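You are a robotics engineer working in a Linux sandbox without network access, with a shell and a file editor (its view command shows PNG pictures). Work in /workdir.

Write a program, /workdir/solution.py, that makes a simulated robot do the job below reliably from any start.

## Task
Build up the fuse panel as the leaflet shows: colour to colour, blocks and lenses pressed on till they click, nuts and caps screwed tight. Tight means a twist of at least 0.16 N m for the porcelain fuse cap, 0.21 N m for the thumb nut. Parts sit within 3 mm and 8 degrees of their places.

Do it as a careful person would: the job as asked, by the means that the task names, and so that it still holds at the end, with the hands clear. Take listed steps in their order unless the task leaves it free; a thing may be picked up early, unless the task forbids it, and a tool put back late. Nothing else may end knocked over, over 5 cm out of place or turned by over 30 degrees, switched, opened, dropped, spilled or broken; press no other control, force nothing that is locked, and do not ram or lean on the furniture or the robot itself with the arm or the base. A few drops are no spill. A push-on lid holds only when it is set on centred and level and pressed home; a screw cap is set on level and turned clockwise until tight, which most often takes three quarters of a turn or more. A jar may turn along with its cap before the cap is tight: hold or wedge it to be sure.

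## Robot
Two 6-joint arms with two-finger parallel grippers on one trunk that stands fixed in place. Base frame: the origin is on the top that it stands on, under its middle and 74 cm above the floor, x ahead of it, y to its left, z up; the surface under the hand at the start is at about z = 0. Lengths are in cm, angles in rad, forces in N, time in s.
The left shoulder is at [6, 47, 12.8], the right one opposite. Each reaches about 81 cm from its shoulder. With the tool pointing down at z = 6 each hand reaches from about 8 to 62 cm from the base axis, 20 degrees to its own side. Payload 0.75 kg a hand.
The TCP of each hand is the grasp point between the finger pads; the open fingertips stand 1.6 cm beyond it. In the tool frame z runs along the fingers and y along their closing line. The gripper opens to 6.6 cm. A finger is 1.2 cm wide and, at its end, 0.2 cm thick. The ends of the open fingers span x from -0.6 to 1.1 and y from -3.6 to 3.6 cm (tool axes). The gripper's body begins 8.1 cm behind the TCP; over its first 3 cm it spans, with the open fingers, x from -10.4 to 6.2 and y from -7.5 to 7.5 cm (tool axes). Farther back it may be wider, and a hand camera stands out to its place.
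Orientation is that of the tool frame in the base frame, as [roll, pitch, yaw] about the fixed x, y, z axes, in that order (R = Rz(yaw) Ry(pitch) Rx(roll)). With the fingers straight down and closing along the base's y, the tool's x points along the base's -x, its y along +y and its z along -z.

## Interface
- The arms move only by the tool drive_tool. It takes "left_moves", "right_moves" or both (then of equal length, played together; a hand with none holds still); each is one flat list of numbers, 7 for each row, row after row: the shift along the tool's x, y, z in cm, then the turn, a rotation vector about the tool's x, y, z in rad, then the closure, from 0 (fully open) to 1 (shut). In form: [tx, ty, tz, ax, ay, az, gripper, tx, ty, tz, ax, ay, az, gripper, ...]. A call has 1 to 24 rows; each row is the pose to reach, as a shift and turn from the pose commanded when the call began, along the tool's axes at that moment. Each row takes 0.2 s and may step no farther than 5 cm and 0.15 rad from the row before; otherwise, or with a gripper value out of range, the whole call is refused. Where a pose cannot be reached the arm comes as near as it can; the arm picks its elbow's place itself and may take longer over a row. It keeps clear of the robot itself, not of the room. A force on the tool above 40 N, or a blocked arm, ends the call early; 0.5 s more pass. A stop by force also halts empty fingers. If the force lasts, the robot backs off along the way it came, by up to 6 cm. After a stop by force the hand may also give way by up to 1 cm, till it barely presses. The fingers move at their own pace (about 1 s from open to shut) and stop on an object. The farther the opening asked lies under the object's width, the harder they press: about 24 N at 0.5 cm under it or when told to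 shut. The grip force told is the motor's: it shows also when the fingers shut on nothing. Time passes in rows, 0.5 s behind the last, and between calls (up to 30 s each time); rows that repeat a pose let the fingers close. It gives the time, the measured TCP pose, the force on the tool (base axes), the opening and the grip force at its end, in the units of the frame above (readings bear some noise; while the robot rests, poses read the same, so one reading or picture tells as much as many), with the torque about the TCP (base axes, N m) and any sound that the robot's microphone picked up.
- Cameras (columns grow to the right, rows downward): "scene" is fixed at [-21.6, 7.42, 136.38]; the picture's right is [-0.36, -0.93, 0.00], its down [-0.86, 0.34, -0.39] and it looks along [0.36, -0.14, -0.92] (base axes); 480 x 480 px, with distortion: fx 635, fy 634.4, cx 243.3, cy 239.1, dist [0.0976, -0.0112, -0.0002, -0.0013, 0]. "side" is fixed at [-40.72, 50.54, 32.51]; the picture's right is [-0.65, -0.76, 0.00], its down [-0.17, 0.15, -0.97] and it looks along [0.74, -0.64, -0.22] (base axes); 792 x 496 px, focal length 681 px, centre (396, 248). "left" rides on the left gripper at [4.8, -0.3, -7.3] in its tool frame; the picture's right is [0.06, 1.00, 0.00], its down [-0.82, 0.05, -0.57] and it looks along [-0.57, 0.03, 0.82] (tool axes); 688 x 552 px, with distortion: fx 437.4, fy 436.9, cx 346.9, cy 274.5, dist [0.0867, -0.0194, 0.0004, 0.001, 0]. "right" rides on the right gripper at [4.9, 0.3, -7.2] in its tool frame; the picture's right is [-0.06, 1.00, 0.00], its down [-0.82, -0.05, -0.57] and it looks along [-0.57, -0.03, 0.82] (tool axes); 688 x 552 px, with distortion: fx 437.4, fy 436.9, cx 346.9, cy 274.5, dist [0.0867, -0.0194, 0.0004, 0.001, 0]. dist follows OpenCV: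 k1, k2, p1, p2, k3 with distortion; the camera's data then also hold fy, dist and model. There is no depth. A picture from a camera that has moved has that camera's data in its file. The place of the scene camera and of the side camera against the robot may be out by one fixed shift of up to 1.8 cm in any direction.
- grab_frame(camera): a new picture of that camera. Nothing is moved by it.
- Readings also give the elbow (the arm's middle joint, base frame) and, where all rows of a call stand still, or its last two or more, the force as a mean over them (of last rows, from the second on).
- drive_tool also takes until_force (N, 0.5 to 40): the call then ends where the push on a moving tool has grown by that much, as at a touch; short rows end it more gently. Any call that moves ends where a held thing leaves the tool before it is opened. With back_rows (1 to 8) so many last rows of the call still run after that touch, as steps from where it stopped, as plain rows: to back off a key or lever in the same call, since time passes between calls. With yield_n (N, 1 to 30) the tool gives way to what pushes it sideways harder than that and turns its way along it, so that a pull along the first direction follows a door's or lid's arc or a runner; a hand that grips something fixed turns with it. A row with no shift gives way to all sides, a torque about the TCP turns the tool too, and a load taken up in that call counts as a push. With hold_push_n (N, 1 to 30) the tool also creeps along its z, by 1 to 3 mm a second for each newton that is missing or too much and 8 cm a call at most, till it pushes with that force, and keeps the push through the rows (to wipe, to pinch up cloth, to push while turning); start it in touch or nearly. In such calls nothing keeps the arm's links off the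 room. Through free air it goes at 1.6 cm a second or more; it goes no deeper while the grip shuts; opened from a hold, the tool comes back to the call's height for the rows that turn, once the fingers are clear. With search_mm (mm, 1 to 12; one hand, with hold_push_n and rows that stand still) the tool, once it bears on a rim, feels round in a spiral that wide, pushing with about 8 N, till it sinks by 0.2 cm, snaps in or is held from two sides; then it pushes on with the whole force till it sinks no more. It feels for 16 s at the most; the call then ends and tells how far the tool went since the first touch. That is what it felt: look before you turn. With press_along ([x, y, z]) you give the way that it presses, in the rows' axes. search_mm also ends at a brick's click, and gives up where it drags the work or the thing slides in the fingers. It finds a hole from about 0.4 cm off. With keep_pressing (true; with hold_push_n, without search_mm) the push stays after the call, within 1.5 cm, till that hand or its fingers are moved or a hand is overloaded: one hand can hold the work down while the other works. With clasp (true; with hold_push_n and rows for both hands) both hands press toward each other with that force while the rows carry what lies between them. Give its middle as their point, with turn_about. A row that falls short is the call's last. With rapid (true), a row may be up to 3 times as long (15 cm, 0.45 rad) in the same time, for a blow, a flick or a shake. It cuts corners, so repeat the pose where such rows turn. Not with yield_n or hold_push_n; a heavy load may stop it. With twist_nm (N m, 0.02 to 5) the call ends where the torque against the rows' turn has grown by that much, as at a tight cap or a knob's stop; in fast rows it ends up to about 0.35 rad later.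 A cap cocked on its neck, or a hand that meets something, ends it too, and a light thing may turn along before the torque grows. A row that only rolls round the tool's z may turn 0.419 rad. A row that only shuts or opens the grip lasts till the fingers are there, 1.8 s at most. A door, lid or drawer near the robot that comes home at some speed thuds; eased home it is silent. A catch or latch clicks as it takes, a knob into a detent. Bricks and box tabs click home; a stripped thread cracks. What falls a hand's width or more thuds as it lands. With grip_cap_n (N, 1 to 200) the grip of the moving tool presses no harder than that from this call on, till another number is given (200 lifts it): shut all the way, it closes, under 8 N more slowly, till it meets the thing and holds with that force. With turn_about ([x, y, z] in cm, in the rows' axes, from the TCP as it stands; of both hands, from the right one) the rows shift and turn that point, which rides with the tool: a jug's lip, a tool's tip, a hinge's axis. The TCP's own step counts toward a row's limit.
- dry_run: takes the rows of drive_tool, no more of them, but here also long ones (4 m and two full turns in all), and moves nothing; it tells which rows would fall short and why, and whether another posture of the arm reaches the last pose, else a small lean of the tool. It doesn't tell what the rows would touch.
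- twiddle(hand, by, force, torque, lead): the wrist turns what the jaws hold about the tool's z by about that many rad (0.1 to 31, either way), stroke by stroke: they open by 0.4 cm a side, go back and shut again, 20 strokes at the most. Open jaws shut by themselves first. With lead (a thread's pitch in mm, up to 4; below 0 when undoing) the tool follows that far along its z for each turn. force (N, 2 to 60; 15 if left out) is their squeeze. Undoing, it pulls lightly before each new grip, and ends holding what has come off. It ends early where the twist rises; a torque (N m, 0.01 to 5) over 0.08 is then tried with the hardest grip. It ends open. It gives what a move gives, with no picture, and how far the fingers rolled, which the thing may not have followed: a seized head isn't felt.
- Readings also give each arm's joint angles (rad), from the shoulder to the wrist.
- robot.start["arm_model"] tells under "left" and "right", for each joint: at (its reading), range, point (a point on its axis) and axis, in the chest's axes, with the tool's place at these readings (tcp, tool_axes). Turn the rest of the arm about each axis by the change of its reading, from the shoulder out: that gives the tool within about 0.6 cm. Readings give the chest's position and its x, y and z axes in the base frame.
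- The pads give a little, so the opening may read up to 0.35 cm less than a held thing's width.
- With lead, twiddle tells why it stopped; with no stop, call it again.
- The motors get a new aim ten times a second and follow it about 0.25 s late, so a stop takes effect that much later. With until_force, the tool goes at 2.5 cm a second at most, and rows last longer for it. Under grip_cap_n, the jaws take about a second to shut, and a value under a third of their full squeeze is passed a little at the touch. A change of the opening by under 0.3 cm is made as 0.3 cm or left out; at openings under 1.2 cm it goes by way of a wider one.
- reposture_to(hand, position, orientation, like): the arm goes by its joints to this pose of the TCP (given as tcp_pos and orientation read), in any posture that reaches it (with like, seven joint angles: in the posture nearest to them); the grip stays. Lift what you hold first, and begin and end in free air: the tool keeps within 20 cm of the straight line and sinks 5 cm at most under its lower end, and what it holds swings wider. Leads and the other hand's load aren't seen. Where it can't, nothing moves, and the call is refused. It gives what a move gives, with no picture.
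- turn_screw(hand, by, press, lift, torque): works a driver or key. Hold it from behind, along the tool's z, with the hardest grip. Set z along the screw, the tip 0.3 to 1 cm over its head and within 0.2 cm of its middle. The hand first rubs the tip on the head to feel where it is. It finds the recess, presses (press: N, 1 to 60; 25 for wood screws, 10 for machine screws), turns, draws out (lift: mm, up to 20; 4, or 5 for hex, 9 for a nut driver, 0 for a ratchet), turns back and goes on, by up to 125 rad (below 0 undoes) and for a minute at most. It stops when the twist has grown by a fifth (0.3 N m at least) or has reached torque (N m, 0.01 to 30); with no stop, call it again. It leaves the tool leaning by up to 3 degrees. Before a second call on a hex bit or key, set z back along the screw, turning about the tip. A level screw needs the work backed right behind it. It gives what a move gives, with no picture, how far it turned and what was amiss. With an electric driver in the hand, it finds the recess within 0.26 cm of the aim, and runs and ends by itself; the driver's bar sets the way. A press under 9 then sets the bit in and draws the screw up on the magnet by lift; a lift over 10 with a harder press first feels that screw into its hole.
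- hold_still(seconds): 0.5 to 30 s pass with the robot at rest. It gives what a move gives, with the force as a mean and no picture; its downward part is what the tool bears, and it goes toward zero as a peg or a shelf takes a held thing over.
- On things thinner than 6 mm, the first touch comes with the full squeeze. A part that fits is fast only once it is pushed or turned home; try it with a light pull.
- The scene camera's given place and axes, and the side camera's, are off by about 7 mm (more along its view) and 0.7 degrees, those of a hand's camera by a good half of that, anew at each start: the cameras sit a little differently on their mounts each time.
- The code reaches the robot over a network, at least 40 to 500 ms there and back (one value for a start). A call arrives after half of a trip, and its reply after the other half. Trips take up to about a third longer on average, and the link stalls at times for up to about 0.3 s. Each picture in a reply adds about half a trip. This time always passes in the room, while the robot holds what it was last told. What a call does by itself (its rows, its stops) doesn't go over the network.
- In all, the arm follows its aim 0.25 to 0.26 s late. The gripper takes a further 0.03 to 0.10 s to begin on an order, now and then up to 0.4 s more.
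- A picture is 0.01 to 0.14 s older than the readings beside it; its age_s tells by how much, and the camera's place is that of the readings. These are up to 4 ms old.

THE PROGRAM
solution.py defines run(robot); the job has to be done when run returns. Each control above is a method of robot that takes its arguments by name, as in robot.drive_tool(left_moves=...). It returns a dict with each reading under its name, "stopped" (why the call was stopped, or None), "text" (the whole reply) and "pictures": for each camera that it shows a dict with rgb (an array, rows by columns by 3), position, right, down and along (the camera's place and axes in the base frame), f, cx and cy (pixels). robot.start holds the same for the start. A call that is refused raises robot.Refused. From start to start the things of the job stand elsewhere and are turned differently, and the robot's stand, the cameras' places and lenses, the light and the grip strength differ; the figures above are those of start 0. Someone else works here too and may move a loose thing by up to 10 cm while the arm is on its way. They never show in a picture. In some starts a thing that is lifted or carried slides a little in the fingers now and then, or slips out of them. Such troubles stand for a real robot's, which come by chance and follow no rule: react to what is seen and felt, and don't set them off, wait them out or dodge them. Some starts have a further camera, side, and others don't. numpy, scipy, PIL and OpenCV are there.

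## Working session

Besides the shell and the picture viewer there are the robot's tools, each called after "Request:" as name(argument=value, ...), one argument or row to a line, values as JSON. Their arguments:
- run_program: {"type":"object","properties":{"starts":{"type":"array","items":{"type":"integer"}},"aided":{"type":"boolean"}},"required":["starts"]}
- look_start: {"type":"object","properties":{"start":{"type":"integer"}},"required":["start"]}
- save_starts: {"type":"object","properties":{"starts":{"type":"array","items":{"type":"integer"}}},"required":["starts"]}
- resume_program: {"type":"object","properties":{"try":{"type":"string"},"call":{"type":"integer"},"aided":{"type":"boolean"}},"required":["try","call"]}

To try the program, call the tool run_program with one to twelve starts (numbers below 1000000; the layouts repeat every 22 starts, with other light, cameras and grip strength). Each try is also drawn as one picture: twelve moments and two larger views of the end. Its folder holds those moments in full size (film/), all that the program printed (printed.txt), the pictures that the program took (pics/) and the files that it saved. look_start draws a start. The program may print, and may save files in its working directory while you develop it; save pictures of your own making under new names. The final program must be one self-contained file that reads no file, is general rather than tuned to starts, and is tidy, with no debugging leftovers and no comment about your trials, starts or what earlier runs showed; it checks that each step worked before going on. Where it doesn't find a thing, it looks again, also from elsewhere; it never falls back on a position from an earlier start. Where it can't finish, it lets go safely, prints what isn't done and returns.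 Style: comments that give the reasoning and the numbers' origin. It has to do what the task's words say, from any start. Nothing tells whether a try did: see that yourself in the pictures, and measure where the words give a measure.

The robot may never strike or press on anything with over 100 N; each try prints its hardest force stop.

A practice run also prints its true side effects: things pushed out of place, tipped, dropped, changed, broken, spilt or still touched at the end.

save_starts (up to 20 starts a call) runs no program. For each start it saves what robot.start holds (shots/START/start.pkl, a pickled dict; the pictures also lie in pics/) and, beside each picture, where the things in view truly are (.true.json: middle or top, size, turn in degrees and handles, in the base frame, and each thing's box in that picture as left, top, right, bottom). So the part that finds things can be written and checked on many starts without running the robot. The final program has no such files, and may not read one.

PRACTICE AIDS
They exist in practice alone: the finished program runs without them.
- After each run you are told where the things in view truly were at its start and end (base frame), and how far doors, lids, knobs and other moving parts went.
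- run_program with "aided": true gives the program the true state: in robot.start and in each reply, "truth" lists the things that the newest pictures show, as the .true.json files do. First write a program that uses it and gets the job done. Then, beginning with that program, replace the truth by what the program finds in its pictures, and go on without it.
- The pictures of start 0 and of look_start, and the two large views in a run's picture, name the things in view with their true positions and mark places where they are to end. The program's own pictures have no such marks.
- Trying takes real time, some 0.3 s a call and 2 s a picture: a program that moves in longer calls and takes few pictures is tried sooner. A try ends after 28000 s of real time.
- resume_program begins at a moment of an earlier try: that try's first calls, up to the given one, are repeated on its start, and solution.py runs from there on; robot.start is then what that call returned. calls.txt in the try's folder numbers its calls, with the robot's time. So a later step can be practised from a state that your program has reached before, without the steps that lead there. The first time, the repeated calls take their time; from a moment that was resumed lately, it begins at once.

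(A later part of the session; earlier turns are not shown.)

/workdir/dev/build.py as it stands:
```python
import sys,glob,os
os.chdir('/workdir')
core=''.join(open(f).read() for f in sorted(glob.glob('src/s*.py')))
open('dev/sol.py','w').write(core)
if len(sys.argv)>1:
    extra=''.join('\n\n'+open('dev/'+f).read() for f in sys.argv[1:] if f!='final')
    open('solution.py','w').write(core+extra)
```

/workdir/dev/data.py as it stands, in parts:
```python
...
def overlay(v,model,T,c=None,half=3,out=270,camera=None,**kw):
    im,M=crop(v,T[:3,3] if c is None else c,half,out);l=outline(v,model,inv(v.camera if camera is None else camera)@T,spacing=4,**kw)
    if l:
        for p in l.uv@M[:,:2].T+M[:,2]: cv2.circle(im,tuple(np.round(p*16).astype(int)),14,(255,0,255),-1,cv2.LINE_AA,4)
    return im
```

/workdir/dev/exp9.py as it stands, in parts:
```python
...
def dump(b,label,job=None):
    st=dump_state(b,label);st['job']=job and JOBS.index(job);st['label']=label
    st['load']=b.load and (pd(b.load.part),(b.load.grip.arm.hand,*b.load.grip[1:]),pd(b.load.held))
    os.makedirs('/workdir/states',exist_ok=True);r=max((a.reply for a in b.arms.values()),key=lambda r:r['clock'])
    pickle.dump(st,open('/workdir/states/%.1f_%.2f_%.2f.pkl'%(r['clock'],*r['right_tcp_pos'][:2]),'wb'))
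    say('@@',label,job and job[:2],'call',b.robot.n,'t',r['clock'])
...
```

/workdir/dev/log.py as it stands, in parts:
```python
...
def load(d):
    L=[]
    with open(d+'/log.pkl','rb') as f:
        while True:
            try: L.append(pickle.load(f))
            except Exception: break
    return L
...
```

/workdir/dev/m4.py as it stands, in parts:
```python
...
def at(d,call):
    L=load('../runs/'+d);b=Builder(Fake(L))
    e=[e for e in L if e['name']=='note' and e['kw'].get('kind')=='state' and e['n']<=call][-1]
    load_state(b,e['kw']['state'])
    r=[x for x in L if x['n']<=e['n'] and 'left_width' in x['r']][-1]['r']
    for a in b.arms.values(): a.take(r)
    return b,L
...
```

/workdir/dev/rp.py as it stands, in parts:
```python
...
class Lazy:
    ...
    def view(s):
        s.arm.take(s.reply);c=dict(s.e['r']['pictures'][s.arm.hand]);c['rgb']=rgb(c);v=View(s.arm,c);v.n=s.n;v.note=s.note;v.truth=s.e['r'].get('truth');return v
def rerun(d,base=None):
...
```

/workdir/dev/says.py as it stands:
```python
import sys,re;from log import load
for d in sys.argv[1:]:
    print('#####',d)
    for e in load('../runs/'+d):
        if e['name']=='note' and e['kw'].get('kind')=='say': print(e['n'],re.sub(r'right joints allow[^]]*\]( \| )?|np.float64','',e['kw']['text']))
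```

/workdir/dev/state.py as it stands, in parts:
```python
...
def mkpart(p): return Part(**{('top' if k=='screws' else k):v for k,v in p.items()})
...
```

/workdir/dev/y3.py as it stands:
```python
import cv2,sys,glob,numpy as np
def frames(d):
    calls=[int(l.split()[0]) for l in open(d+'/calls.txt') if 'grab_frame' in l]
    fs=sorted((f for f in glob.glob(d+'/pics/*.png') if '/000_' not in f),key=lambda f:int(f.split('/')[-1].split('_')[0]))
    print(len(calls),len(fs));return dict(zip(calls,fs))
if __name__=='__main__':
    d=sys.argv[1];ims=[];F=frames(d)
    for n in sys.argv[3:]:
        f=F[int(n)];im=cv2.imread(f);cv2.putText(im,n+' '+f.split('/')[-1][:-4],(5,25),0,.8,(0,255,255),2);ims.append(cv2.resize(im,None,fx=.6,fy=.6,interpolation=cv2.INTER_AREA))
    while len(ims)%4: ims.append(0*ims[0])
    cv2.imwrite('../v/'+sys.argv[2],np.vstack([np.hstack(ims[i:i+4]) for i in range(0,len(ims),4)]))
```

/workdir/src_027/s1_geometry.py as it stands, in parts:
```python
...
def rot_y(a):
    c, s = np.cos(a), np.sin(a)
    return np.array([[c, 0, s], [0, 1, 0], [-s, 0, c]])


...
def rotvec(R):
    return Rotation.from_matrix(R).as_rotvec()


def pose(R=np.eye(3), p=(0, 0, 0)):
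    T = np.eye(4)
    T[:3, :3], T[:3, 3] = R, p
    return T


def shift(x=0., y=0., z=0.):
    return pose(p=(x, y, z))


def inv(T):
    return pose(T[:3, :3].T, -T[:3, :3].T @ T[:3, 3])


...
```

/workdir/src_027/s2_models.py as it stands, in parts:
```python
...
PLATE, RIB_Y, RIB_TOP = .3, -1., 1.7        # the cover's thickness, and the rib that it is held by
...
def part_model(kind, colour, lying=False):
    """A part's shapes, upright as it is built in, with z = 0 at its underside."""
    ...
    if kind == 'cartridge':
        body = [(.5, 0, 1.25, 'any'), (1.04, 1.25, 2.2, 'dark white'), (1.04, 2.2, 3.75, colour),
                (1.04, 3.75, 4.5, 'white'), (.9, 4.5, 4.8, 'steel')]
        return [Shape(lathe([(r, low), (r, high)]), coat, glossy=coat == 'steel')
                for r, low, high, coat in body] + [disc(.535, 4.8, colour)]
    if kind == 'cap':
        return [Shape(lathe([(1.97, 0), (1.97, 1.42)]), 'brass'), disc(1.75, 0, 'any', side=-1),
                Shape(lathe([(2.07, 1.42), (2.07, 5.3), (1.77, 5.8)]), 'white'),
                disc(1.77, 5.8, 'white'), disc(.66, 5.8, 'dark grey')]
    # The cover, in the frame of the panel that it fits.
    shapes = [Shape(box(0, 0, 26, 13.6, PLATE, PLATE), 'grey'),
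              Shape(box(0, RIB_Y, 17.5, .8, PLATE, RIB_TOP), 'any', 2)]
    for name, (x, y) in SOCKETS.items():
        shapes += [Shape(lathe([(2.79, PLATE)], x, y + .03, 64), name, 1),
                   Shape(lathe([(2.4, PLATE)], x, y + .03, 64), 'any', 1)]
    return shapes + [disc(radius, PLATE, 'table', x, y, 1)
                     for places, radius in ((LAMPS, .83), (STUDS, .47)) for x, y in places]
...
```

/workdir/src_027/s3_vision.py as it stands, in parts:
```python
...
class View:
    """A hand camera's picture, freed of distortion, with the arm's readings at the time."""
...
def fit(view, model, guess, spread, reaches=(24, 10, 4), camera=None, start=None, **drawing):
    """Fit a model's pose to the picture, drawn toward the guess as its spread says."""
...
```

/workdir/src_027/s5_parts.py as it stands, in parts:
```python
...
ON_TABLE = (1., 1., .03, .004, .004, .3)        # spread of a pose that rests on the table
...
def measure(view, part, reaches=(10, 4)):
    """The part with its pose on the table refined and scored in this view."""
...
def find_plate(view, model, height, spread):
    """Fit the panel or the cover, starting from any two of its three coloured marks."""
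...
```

View /workdir/v/a.png

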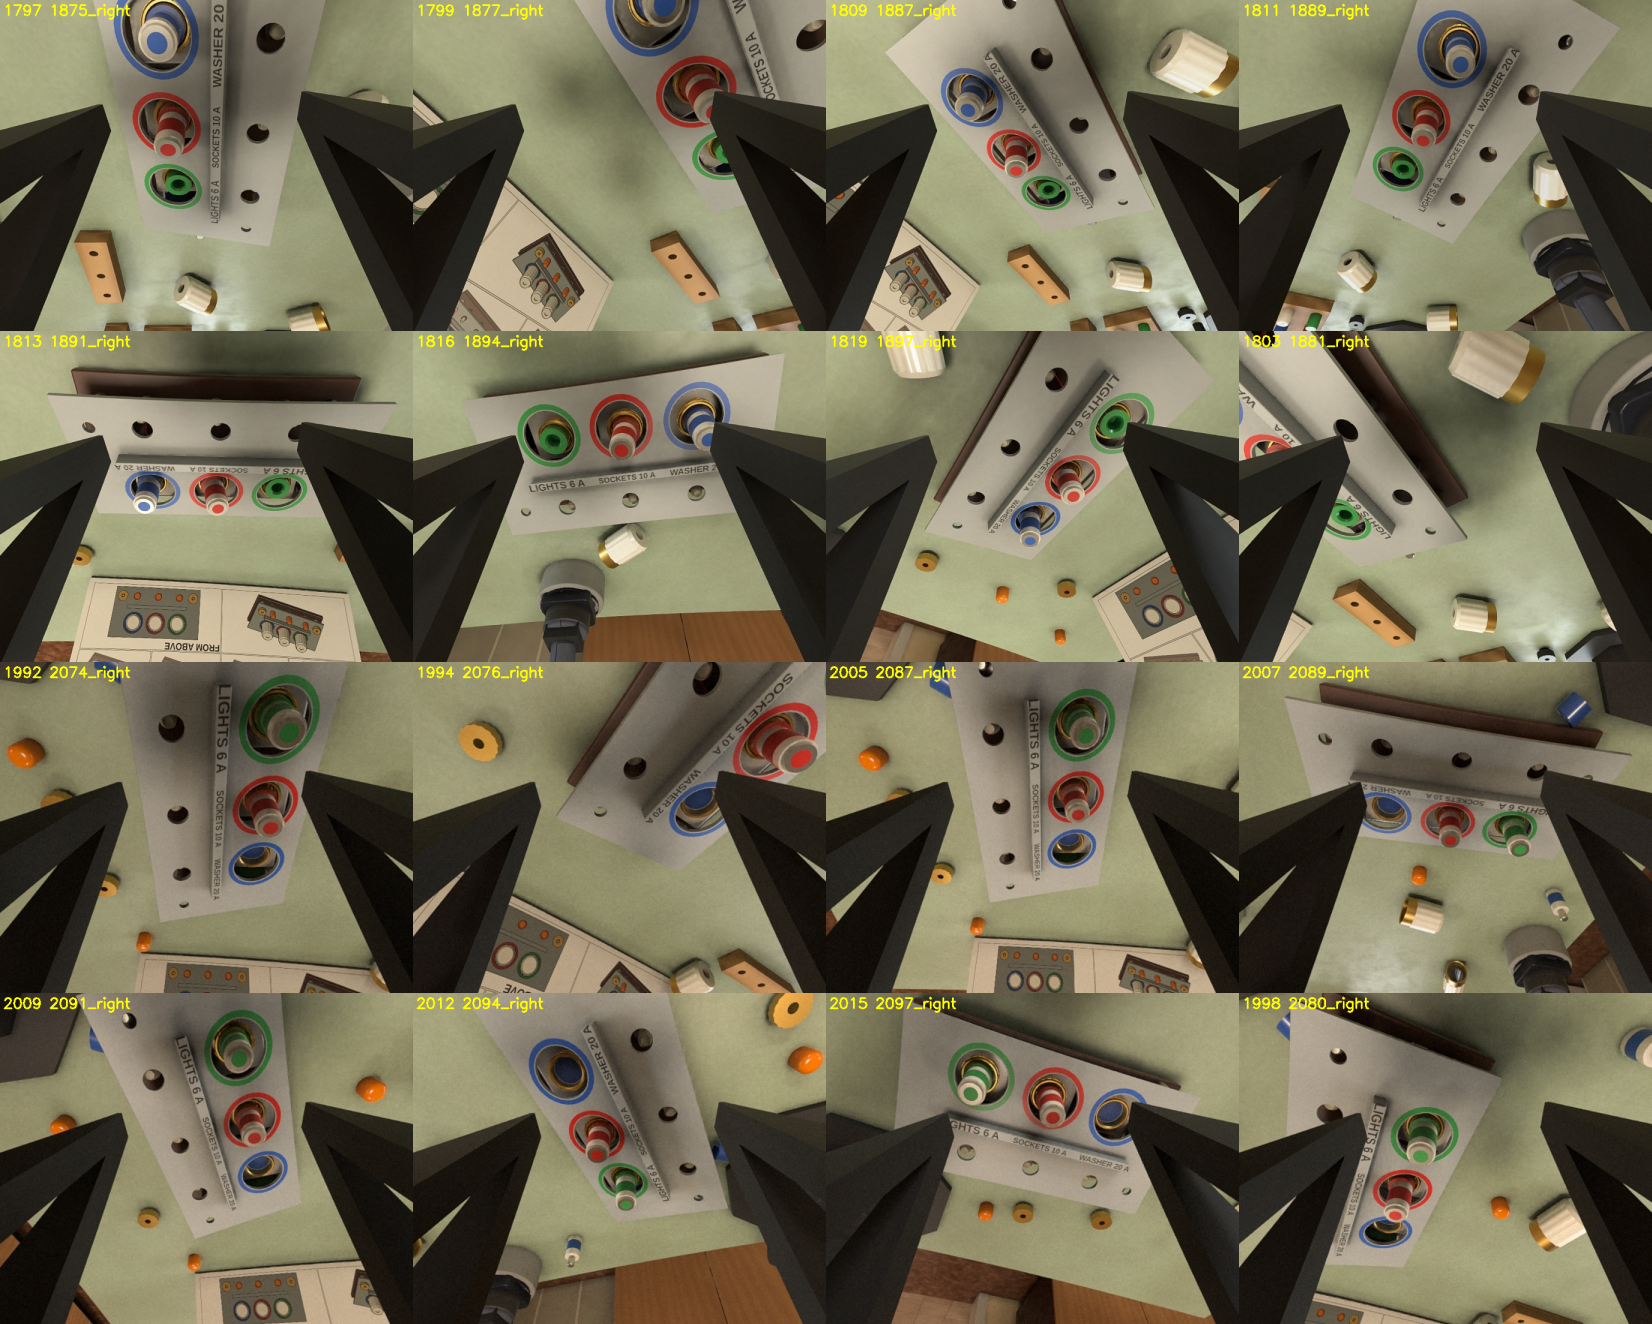

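```bash
cd /workdir/dev; python3 build.py; cat > k1.py <<'E'
from m4 import *
import time
for d,n0 in (('027_start7',1793),('027_start12',1987)):
    L,b,V,S=rerun(d);bb,_=at(d,n0+1);P=bb.scene.panel
    for h in b.arms: b.arms[h].__dict__.update({k:v for k,v in bb.arms[h].__dict__.items() if k in('offset','flex','mount','gain','calibrated')})
    for lz in V:
        if n0<lz.n<n0+30:
            v=lz.view();t=time.time()
            out=[]
            for h in (5.,):
                model=[s._replace(points=s.points+h*Z,colour='any' if s.colour=='table' else s.colour) for s in part_model('cover','grey')]
                f=find_plate(v,model,h+PLATE,(3,3,3,.3,.3,.3))
                if f:
                    T=inv(P)@f.pose@shift(z=h);out.append((T[:3,3].round(2),np.degrees(rotvec(T[:3,:3])).round(1),round(f.quality,2),f.count))
            print(d,lz.n,out,'%.1fs'%(time.time()-t))
E
python3 k1.py
```

```text
027_start7 1797 [(array([-0.34,  0.51,  5.15]), array([-10.2,   0.1,  -0.1]), np.float64(0.87), 308)] 0.1s
027_start7 1799 [(array([-0.3 ,  0.51,  5.23]), array([-10.1,  -0.1,  -0. ]), np.float64(0.9), 195)] 0.1s
027_start7 1801 [(array([-0.3 ,  0.53,  5.22]), array([-10.5,  -0.3,  -0.2]), np.float64(0.87), 202)] 0.1s
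027_start7 1803 [] 0.0s
027_start7 1805 [(array([-0.28,  0.55,  5.19]), array([-10.4,   0. ,  -0.1]), np.float64(0.84), 202)] 0.1s
027_start7 1807 [] 0.0s
027_start7 1809 [(array([-0.33,  0.51,  5.21]), array([-10.5,  -0.1,  -0.2]), np.float64(0.74), 299)] 0.1s
027_start7 1811 [(array([-0.33,  0.47,  5.2 ]), array([-10.2,   0.1,  -0.1]), np.float64(0.88), 314)] 0.1s
027_start7 1813 [(array([-0.3 ,  0.51,  5.18]), array([-10.5,   0. ,   0. ]), np.float64(0.84), 266)] 0.1s
027_start7 1816 [(array([-0.35,  0.53,  5.23]), array([-10.4,   0.1,  -0.1]), np.float64(0.82), 338)] 0.2s
027_start7 1819 [] 0.1s
027_start7 1821 [(array([-0.33,  0.52,  5.22]), array([-10.4,  -0.1,  -0.2]), np.float64(0.74), 300)] 0.1s
027_start12 1992 [(array([0.33, 0.11, 5.24]), array([-10.3,  -0.2,  -0.1]), np.float64(0.85), 327)] 0.1s
027_start12 1994 [(array([0.31, 0.11, 5.25]), array([-10.4,  -0. ,  -0.1]), np.float64(0.81), 180)] 0.1s
027_start12 1996 [(array([0.34, 0.11, 5.24]), array([-10.1,   0. ,  -0. ]), np.float64(0.87), 291)] 0.1s
027_start12 1998 [(array([0.35, 0.15, 5.23]), array([-10. ,  -0.2,  -0.2]), np.float64(0.81), 310)] 0.1s
027_start12 2000 [] 0.0s
027_start12 2003 [(array([0.27, 0.14, 5.26]), array([-10.2,  -0.1,  -0.2]), np.float64(0.78), 172)] 0.1s
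027_start12 2005 [(array([0.35, 0.15, 5.17]), array([-10.1,  -0.3,  -0.1]), np.float64(0.86), 299)] 0.1s
027_start12 2007 [(array([0.31, 0.14, 5.25]), array([-10.3,  -0.1,  -0.2]), np.float64(0.82), 269)] 0.1s
027_start12 2009 [(array([0.35, 0.11, 5.21]), array([-10.1,  -0.2,  -0.2]), np.float64(0.86), 309)] 0.1s
027_start12 2012 [(array([0.27, 0.14, 5.23]), array([-10.3,   0.2,  -0.1]), np.float64(0.85), 306)] 0.1s
027_start12 2015 [(array([0.29, 0.08, 5.23]), array([-10.3,  -0.1,  -0.1]), np.float64(0.75), 334)] 0.2s
```

```bash
cd /workdir/dev; python3 says.py 027_start12 2>&1 | awk '($1>=880 && $1<=960) || ($1>=1300 && $1<=1440)' | cut -c1-240 | grep -v "^[0-9]*    \(slide\|settle\|set_op\|press\)" | head -90
```

```text
882  inspect right blue ring [12.84  2.39  1.01] 0.96 -> (array([ 0.09, -0.04,  0.  ]), '0.97 up 1.0 top 2.0')
890  refit [-0.04 -0.01  2.35] [-0.3   0.15 -1.66] 0.58 w 2.34
890  picked blue ring True
896 DROP ring blue over from [4.99 1.31 9.75] w 0.00 [(array([-9.1, -8.1,  1.1]), 90)]
896 @@ dropped ('ring', 'blue') call 896 t 1895.1
896 TROUBLE staged ['_run_code', '<module>', 'run', 'build', 'once']
897  search ring blue [ 26.88 -25.33]
910  empty_hands
912  lies [(array([-9.1, -8.2,  1.2]), 90)]
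914  seated ring [ 0.03 -0.   -0.13] tilt 0.5 q 0.18 True truth ([], [22.2, -27.2], 6.0)
916  seated ring [ 0.01  0.06 -0.06] tilt 0.3 q 0.20 True truth ([], [22.2, -27.2], 6.0)
919  seated ring [-0.16  0.04  0.42] tilt 1.3 q 0.26 False truth ([], [22.2, -27.2], 6.0)
919  salvage ring
936  stray ('blue ring', array([-9.37, -8.03,  1.24]), array([0.52, 0.85, 0.  ]), '0.73') truth ([(array([-6.43,  2.89]), 0, [3.1, 4.9]), (array([0.  , 2.92]), 0, [3.1, 4.9]), (array([-9.32, -8.27]), 90, [-0.3, 2.7])], [22.2, -27.2], 6.0)
936 TROUBLE the blue ring has fallen where it cannot be gripped ['<module>', 'run', 'build', 'salvage']
936  empty_hands
938  lies [(array([-9.1, -8.1,  1.2]), 90)]
940  seated ring [ 0.02 -0.   -0.15] tilt 0.6 q 0.18 True truth ([], [22.2, -27.2], 6.0)
942  seated ring [ 0.    0.07 -0.  ] tilt 0.4 q 0.19 True truth ([], [22.2, -27.2], 6.0)
945  seated ring [-0.14 -0.03  0.2 ] tilt 1.4 q 0.23 True truth ([], [22.2, -27.2], 6.0)
945  salvage ring
1309  empty_hands
1311  lies [(array([9.5, 2.6, 4.2]), 89)]
1313  seated cartridge [ 0.02 -0.03 -0.23] tilt 1.9 q 0.16 True truth ([(array([ 2.72, -0.45]), 89, [3.0, 5.3])], [22.2, -27.2], 6.0)
1315  seated cartridge [0.02 0.02 0.11] tilt 1.4 q 0.17 True truth ([(array([ 2.72, -0.45]), 89, [3.0, 5.3])], [22.2, -27.2], 6.0)
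1318  seated cartridge [0.07 0.01 0.44] tilt 13.5 q 0.23 False truth ([(array([ 2.72, -0.45]), 89, [3.0, 5.3])], [22.2, -27.2], 6.0)
1318  salvage cartridge
1335  stray ('blue cartridge', array([9.1 , 3.08, 4.64]), array([-0.08,  1.  ,  0.  ]), '0.75') truth ([(array([-6.52,  3.  ]), 0, [3.5, 8.3]), (array([0.1 , 2.91]), 0, [3.5, 8.3]), (array([9.22, 2.55]), 89, [3.0, 5.3])], [22.2, -27.2], 6.0
1339  set_aside [ 12.5  -12.5    1.04]
1340  put_down; panel [([22.2, -27.2, 3.0], 0, 6.0)]
1342  refit [0.23 2.3  1.86] [ 0.37  8.58 11.4 ] 0.64 w 4.67
1347  inspect right blue cartridge [ 12.36 -12.49   1.04] 0.75 -> (array([ 0.24, -0.04, -0.02]), '0.82 up -0.0 top 0.0')
1347  choose blue cartridge cost 8.3 right tilt 0 [ 12.5  -12.5    1.04]
1349  choose blue cartridge cost 8.3 right tilt 0 [ 12.5  -12.5    1.04]
1351  inspect right blue cartridge [ 12.6  -12.53   1.02] 0.82 -> (array([ 0.02,  0.02, -0.  ]), '0.87 up -0.0 top 0.0')
1356  refit [ 3.47 -0.03  0.85] [-1.04  0.88  1.31] 0.53 w 1.95
1356  picked blue cartridge True
1359  refit [ 3.47 -0.02  0.87] [-0.07  0.16 -0.45] 0.54 w 1.95
1364  inspect right blue cartridge [ 12.46 -12.47   1.04] 0.82 -> (array([ 0.18, -0.03, -0.01]), '0.85 up -0.0 top 0.0')
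1364  choose blue cartridge cost 4.1 right tilt 35 [ 10.  -12.5   3.2]
1367  choose blue cartridge cost 4.1 right tilt 35 [ 10.  -12.5   3.2]
1369  inspect right blue cartridge [ 12.64 -12.5    1.03] 0.85 -> (array([0.41, 0.04, 0.01]), '0.81 up -0.0 top 0.0')
1369  picked blue cartridge False
1369  choose blue cartridge cost 8.5 right tilt 0 [ 12.5  -12.5    1.04]
1372  inspect right blue cartridge [ 13.06 -12.46   1.04] 0.81 -> (array([-0.06, -0.12, -0.  ]), '0.80 up -0.0 top 0.0')
1378  refit [ 3.5  -0.    0.79] [-0.75 -0.53  1.06] 0.45 w 1.95
1378  picked blue cartridge True
1380  refit [ 3.52 -0.01  0.75] [ 0.22 -0.46  0.37] 0.46 w 1.95
1385  inspect right blue cartridge [ 12.62 -12.41   1.04] 0.81 -> (array([ 0.02,  0.02, -0.01]), '0.82 up -0.0 top 0.0')
1385  choose blue cartridge cost 5.2 left tilt 35 [12.5 -2.5  3.2]
1389  choose blue cartridge cost 5.2 left tilt 35 [12.5 -2.5  3.2]
1391  choose blue cartridge cost 5.2 left tilt 35 [12.5 -2.5  3.2]
1394  inspect left blue cartridge [ 12.64 -12.4    1.04] 0.82 -> (array([-0.19, -0.37, -0.01]), '0.83 up -0.0 top 0.0')
1394  picked blue cartridge False
1394  choose blue cartridge cost 8.3 right tilt 0 [ 12.5  -12.5    1.04]
1397  inspect right blue cartridge [ 12.46 -12.77   1.02] 0.83 -> (array([-0.01, -0.01, -0.01]), '0.83 up -0.0 top 0.0')
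1404  refit [-2.68  0.02  1.2 ] [-0.54  1.71  1.64] 0.53 w 1.95
1404  picked blue cartridge True
1406  refit [-2.67 -0.01  1.18] [ 0.12 -0.17  0.09] 0.49 w 1.95
1411  inspect right blue cartridge [ 12.63 -12.54   1.04] 0.83 -> (array([ 0.43, -0.  , -0.  ]), '0.80 up -0.0 top 0.0')
1411  choose blue cartridge cost 8.3 right tilt 0 [ 12.5  -12.5    1.04]
1413  inspect right blue cartridge [ 13.05 -12.55   1.04] 0.80 -> (array([ 0.,  0., -0.]), '0.80 up -0.0 top 0.0')
1420  refit [ 3.64 -0.01  0.76] [ 0.49 -1.01  1.62] 0.47 w 1.95
1420  picked blue cartridge True
1423  refit [ 3.68 -0.01  0.83] [0.38 0.7  0.42] 0.49 w 1.95
1428  inspect right blue cartridge [ 12.66 -12.48   1.04] 0.80 -> (array([-0.06,  0.03, -0.  ]), '0.84 up -0.0 top 0.0')
1428  choose blue cartridge cost 4.8 right tilt 40 [  2.5 -12.5   3.2]
1431  inspect right blue cartridge [ 12.6  -12.46   1.04] 0.84 -> (array([ 0.07, -0.01, -0.01]), '0.74 up 0.0 top 0.0')
1437  refit [-1.44  0.    2.93] [ 4.65 -3.71  4.  ] 0.32 w 1.95
1437  picked blue cartridge True
1440  refit [-1.43 -0.01  2.93] [0.14 0.   0.29] 0.32 w 1.95
```

```bash
cd /workdir/dev; python3 says.py 027_start12 2>&1 | awk '($1>=1437 && $1<=1520)' | cut -c1-240 | head -50; grep grab_frame ../runs/027_start12/calls.txt | awk '$1>1425 && $1<1470{printf "%s ", $1}'
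```

```text
1437  refit [-1.44  0.    2.93] [ 4.65 -3.71  4.  ] 0.32 w 1.95
1437  picked blue cartridge True
1440  refit [-1.43 -0.01  2.93] [0.14 0.   0.29] 0.32 w 1.95
1445  inspect right blue cartridge [  2.48 -12.61   3.2 ] 0.84 -> None
1445  search cartridge blue [  2.48 -12.61]
1459  search cartridge blue [  3.06 -12.45   3.2 ]
1508 TROUBLE no blue cartridge is to be had ['run', 'build', 'fetch', 'choose']
1508  empty_hands
1511  lies [(array([-17.7,  16.5,   2.4]), 180)]
1513  seated cartridge [-0.    0.09  0.85] tilt 18.9 q 0.32 False truth ([], [22.2, -27.2], 6.0)
1515  seated cartridge [0.04 0.05 0.22] tilt 1.9 q 0.15 True truth ([], [22.2, -27.2], 6.0)
1518  seated cartridge [-0.01  0.02 -0.04] tilt 0.6 q 0.16 True truth ([], [22.2, -27.2], 6.0)
1518  salvage cartridge
1428 1431 1437 1440 1445 1449 1451 1453 1455 1457 1459 1461 1463 1465 1467 1469 
```

```bash
cd /workdir/dev; cat > k2.py <<'E'
from y3 import *
F=frames('../runs/027_start12')
ims=[]
for n in (1351,1369,1413,1428,1431,1437,1440,1445):
    im=cv2.imread(F[n]);cv2.putText(im,str(n),(5,25),0,.8,(0,255,255),2);ims.append(cv2.resize(im,None,fx=.7,fy=.7,interpolation=cv2.INTER_AREA))
cv2.imwrite('../v/a.png',np.vstack([np.hstack(ims[i:i+4]) for i in (0,4)]))
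E
python3 k2.py
```

```text
1016 1016
```

View /workdir/v/a.png

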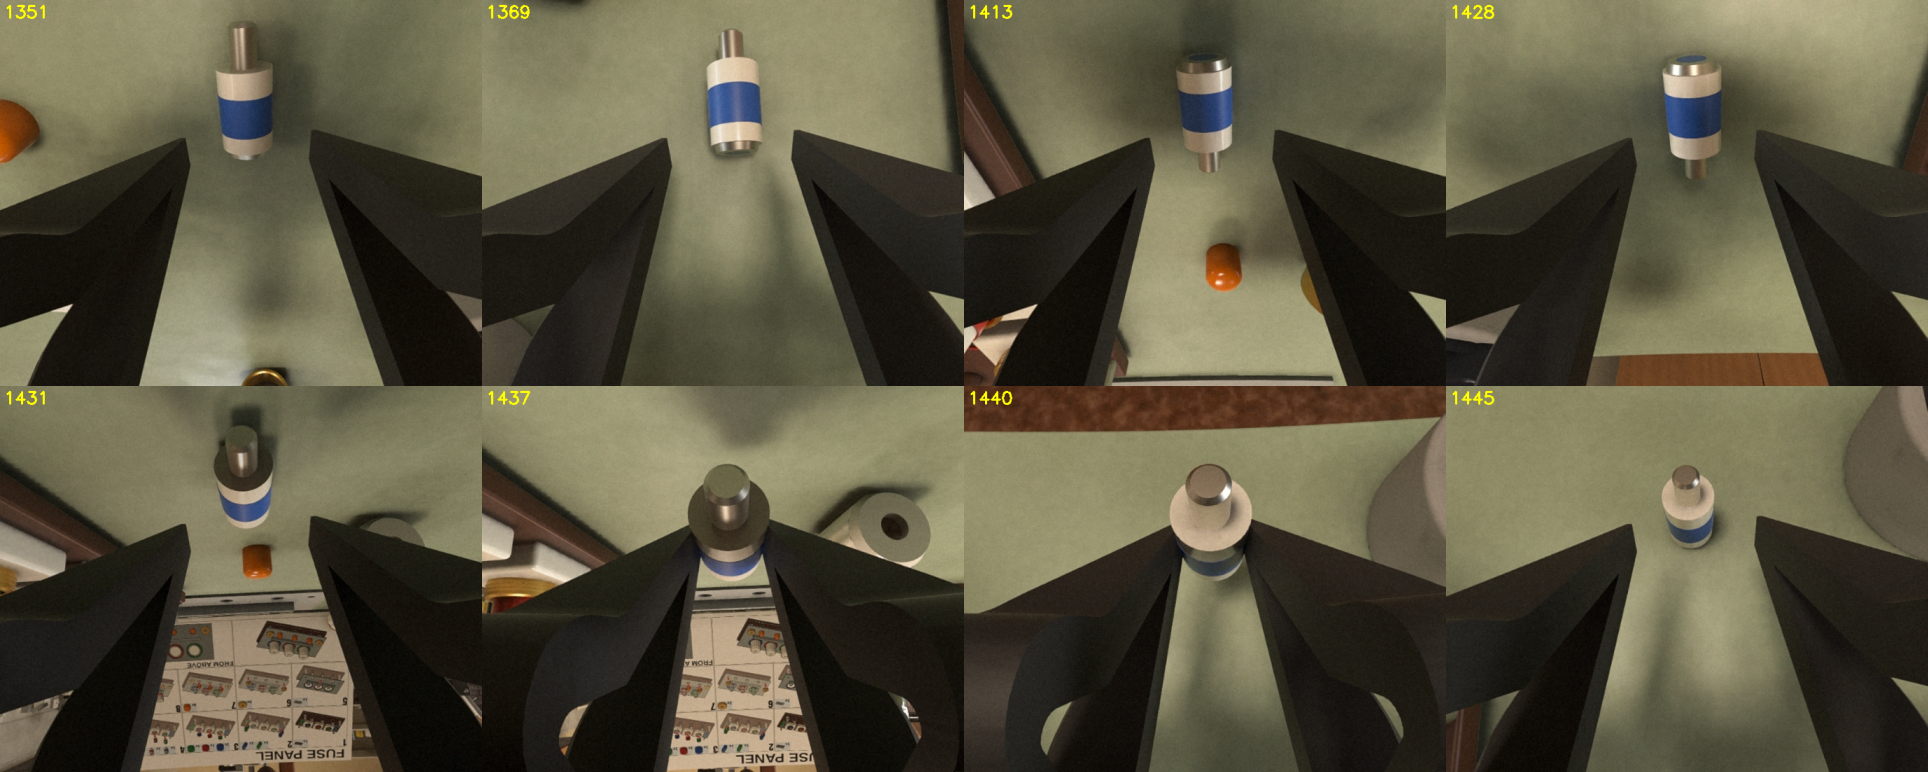

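```bash
cd /workdir/dev; cat > k3.py <<'E'
import json,glob,collections
C=collections.Counter()
for d in sorted(glob.glob('../shots/*')):
    seen={}
    for f in glob.glob(d+'/**/*.true.json',recursive=True):
        j=json.load(open(f));j=j if isinstance(j,list) else j.get('things',j)
        for t in j: seen[t['name']]=t.get('tilt')
    for k,v in seen.items(): C[(k.split('#')[0],round((v or 0)/45)*45)]+=1
for k in sorted(C): print(k,C[k])
E
python3 k3.py; ls ../runs | tr '\n' ' '; cat data.py | head -60
```

```text
('blue fuse cartridge', 0) 38
('blue fuse cartridge', 90) 2
('blue gauge ring', 0) 40
('blue terminal block', 90) 40
('cover plate', 0) 40
('fuse panel', 0) 40
('green fuse cartridge', 0) 40
('green gauge ring', 0) 40
('green terminal block', 90) 40
('lamp lens', 0) 40
('porcelain fuse cap', 90) 40
('red fuse cartridge', 0) 40
('red gauge ring', 0) 40
('thumb nut', 0) 40
003_start0 004_start0 004_start1 004_start2 004_start3 005_start0 005_start1 005_start11 005_start12 005_start16 005_start3 005_start6 005_start9 006_start0 006_start12 006_start3 006_start6 007_start0 007_start3 007_start6 008_start0 008_start1 008_start12 008_start3 008_start6 009_start3 010_start3 011_start0 011_start1 011_start12 011_start6 011_start9 012_start0 012_start1 012_start10 012_start11 012_start2 012_start3 012_start4 012_start5 012_start6 012_start7 012_start8 012_start9 013_start0 013_start4 014_start12 014_start13 014_start14 014_start15 014_start16 014_start17 014_start18 014_start19 014_start20 014_start21 014_start4 014_start9 015_start0 015_start1 015_start2 015_start3 015_start5 015_start7 016_start11 016_start13 016_start16 016_start4 016_start6 016_start8 017_start44 017_start45 017_start46 017_start47 017_start49 017_start50 017_start51 017_start52 017_start54 017_start55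 017_start58 017_start63 018_start70 018_start75 018_start78 018_start79 018_start80 018_start81 018_start82 018_start83 018_start84 018_start85 018_start86 018_start87 019_start80 020_start102 020_start88 020_start89 020_start90 020_start91 020_start92 020_start93 020_start94 020_start95 020_start96 020_start97 020_start98 021_start93 021_start95 021_start97 022_start97 023_start1 023_start12 023_start17 023_start4 023_start9 023_start97 024_start95 025_start95 026_start95 027_start12 027_start7 from c1 import *
def session(st,run='005'):
    L,A,V=replay(f'../runs/{run}_start{st}');P=None;truth=None
    for e in L:
        k=e['kw']
        if e['name']=='note' and k.get('kind')=='calibration':
            a=A[k['hand']];a.offset,a.flex,a.mount,a.calibrated=k['offset'],k['flex'],k['mount'],True;P=k['P']
        if e['name']=='note' and k.get('kind')=='truth': truth=k['truth']
    for a in A.values(): a.gain=white_balance([v for v in V if v.arm is a and v.note.get('kind')=='survey'])
    for v in V: v.refresh()
    return A,V,P,truth
def crop(v,c,half=3.2,out=330):
    uv=v.project(np.array(c));r=half*v.f/norm(np.array(c)-v.camera[:3,3]);s=out/(2*r)
    M=np.array([[s,0,out/2-s*uv[0]],[0,s,out/2-s*uv[1]]]);return cv2.warpAffine(v.rgb[:,:,::-1],M,(out,out),flags=cv2.INTER_CUBIC),M

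PAL={'table':(110,150,110),'white':(255,255,255),'brass':(40,170,220),'red':(0,0,255),'green':(0,255,0),'blue':(255,60,0),'orange':(0,110,255),'black':(0,0,0),'glare':(255,0,255),'any':(90,70,70)}
def classimg(v):
    pal=np.zeros((len(COLOURS),3),np.uint8)
    for k,c in PAL.items(): pal[COLOUR_INDEX[k]]=c
    return pal[v.classes]
def overlay(v,model,T,c=None,half=3,out=270,camera=None,**kw):
    im,M=crop(v,T[:3,3] if c is None else c,half,out);l=outline(v,model,inv(v.camera if camera is None else camera)@T,spacing=4,**kw)
    if l:
        for p in l.uv@M[:,:2].T+M[:,2]: cv2.circle(im,tuple(np.round(p*16).astype(int)),14,(255,0,255),-1,cv2.LINE_AA,4)
    return im
```

```bash
cd /workdir/dev; cat > k4.py <<'E'
from m4 import *
import glob,os
out=[]
for d in sorted(os.listdir('../runs')):
    if d[:3]<'011' or d[:3] in('020',): continue
    try:
        L=load('../runs/'+d)
    except Exception as e: continue
    if not any(e['name']=='note' and e['kw'].get('kind')=='inspect' and e['kw']['part']['kind']=='cartridge' and abs(e['kw']['part']['pose'][2,2])<.5 for e in L): continue
    try: L,b,V,S=rerun(d)
    except Exception as e: print(d,e);continue
    if not S: continue
    for lz in V:
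        k=lz.note
        if k.get('kind')=='inspect' and k['part']['kind']=='cartridge' and abs(k['part']['pose'][2,2])<.5:
            v=lz.view();v.arm=None;out.append((d,lz.n,v,k['part']))
    print(d,len(out),flush=True)
pickle.dump([(d,n,{k:x for k,x in v.__dict__.items()},p) for d,n,v,p in out],open('/tmp/lying.pkl','wb'))
E
time python3 k4.py
```

```text
012_start11 5
017_start55 8
023_start1 10
023_start12 12
023_start17 14
023_start9 16
023_start97 18
027_start12 32
027_start7 42
real	0m5.218s
user	0m4.138s
sys	0m1.134s
```

```bash
cd /workdir/dev; cat > k5.py <<'E'
from m4 import *
D=pickle.load(open('/tmp/lying.pkl','rb'))
def flip(p): return replace(p,pose=p.pose@shift(z=5.95)@pose(rot_y(np.pi)))
ims=[]
base=part_model('cartridge','blue')
for d,n,vd,p in D:
    v=View.__new__(View);v.__dict__.update(vd);p=mkpart(p);p=measure(v,p,(24,10,4));r=[]
    for q in (p,flip(p)):
        m=measure(v,q)
        row=[m.score]
        for coat in ('steel','dark grey'):
            model=[s._replace(colour=coat,glossy=True) if s.colour=='any' else s for s in m.model]
            f=fit(v,model,m.pose,ON_TABLE,(6,4),spacing=4);row.append(f.quality)
            t=fit(v,[s if i==0 else s._replace(colour='any') for i,s in enumerate(model)],m.pose,(.05,.05,.03,.004,.004,.02),(4,),spacing=2);row.append(t.quality)
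        r.append(row)
    print(len(ims),d,n,'%.0f'%p.distance,np.round(r[0],2),np.round(r[1],2))
    im=overlay(v,[s._replace(colour='steel') if s.colour=='any' else s for s in p.model],p.pose,p.waist,4,200);cv2.putText(im,str(len(ims)),(3,15),0,.5,(0,255,255),1);ims.append(im)
while len(ims)%9: ims.append(0*ims[0])
cv2.imwrite('../v/a.png',np.vstack([np.hstack(ims[i:i+9]) for i in range(0,len(ims),9)]))
E
python3 k5.py
```

```text
0 012_start11 450 14 [0.78 0.46 0.48 0.47 0.27] [0.81 0.43 0.25 0.47 0.27]
1 012_start11 453 14 [0.75 0.42 0.09 0.41 0.04] [0.88 0.5  0.41 0.5  0.36]
2 012_start11 458 14 [0.81 0.54 0.67 0.53 0.64] [0.82 0.47 0.23 0.49 0.24]
3 012_start11 460 14 [0.74 0.42 0.05 0.41 0.03] [0.88 0.5  0.37 0.5  0.33]
4 012_start11 465 14 [0.87 0.63 0.   0.63 0.  ] [0.85 0.51 0.29 0.56 0.31]
5 017_start55 452 14 [0.85 0.44 0.22 0.44 0.21] [0.76 0.44 0.04 0.43 0.03]
6 017_start55 467 13 [0.67 0.51 0.32 0.38 0.39] [0.4  0.17 0.11 0.17 0.1 ]
7 017_start55 474 14 [0.81 0.59 0.   0.59 0.  ] [0.81 0.46 0.29 0.53 0.33]
8 023_start1 294 14 [0.86 0.65 0.   0.65 0.  ] [0.85 0.56 0.26 0.56 0.27]
9 023_start1 297 13 [0.75 0.6  0.83 0.6  0.82] [0.58 0.34 0.   0.34 0.  ]
10 023_start12 198 14 [0.71 0.56 0.   0.56 0.  ] [0.63 0.47 0.22 0.48 0.23]
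11 023_start12 202 13 [0.9  0.66 0.66 0.64 0.67] [0.65 0.38 0.   0.38 0.  ]
12 023_start17 225 13 [0.87 0.6  0.82 0.6  0.76] [0.8  0.45 0.27 0.44 0.25]
13 023_start17 228 13 [0.88 0.68 0.72 0.68 0.72] [0.6  0.34 0.   0.34 0.  ]
14 023_start9 126 15 [0.91 0.7  0.   0.7  0.  ] [0.86 0.56 0.24 0.55 0.24]
15 023_start9 129 13 [0.69 0.55 0.69 0.55 0.69] [0.54 0.31 0.   0.31 0.  ]
16 023_start97 170 14 [0.93 0.72 0.   0.72 0.  ] [0.87 0.54 0.22 0.52 0.21]
17 023_start97 173 13 [0.73 0.58 0.72 0.58 0.72] [0.55 0.32 0.   0.32 0.  ]
18 027_start12 1155 13 [0.93 0.57 0.48 0.54 0.36] [0.75 0.41 0.03 0.41 0.03]
19 027_start12 1162 13 [0.82 0.59 0.   0.59 0.  ] [0.84 0.54 0.27 0.54 0.28]
20 027_start12 1347 13 [0.82 0.52 0.69 0.5  0.59] [0.83 0.47 0.12 0.46 0.09]
21 027_start12 1351 13 [0.88 0.52 0.41 0.5  0.29] [0.74 0.41 0.13 0.41 0.06]
22 027_start12 1364 13 [0.86 0.51 0.46 0.49 0.39] [0.69 0.39 0.11 0.38 0.1 ]
23 027_start12 1369 13 [0.79 0.51 0.76 0.51 0.71] [0.81 0.49 0.28 0.49 0.27]
24 027_start12 1372 13 [0.8  0.43 0.24 0.43 0.15] [0.79 0.49 0.71 0.47 0.6 ]
25 027_start12 1385 13 [0.82 0.44 0.27 0.45 0.27] [0.81 0.52 0.65 0.49 0.44]
26 027_start12 1394 13 [0.75 0.42 0.06 0.41 0.02] [0.83 0.51 0.47 0.51 0.54]
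27 027_start12 1397 13 [0.83 0.51 0.59 0.5  0.4 ] [0.82 0.43 0.28 0.46 0.31]
28 027_start12 1411 13 [0.78 0.5  0.72 0.49 0.63] [0.79 0.41 0.23 0.43 0.25]
29 027_start12 1413 13 [0.79 0.43 0.23 0.44 0.15] [0.77 0.49 0.74 0.48 0.63]
30 027_start12 1428 12 [0.84 0.45 0.25 0.45 0.22] [0.82 0.52 0.63 0.49 0.39]
31 027_start12 1431 13 [0.66 0.4  0.   0.4  0.  ] [0.8  0.59 0.68 0.59 0.68]
32 027_start7 1574 14 [0.77 0.45 0.36 0.44 0.3 ] [0.78 0.43 0.12 0.43 0.11]
33 027_start7 1586 14 [0.06 0.05 0.03 0.05 0.03] [0.05 0.06 0.05 0.06 0.03]
34 027_start7 1588 14 [0.79 0.48 0.56 0.47 0.46] [0.78 0.45 0.06 0.45 0.06]
35 027_start7 1593 14 [0.51 0.33 0.   0.33 0.  ] [0.73 0.61 0.72 0.61 0.72]
36 027_start7 1598 14 [0.83 0.57 0.67 0.56 0.64] [0.79 0.43 0.06 0.42 0.02]
37 027_start7 1613 14 [0.71 0.49 0.51 0.49 0.53] [0.69 0.39 0.07 0.39 0.06]
38 027_start7 1615 14 [0.82 0.62 0.   0.62 0.  ] [0.78 0.54 0.34 0.54 0.36]
39 027_start7 1716 14 [0.85 0.54 0.52 0.51 0.38] [0.83 0.48 0.04 0.48 0.03]
40 027_start7 1728 14 [0.8  0.48 0.47 0.47 0.39] [0.82 0.47 0.02 0.46 0.02]
41 027_start7 1733 14 [0.81 0.59 0.   0.59 0.  ] [0.78 0.46 0.35 0.55 0.4 ]
```

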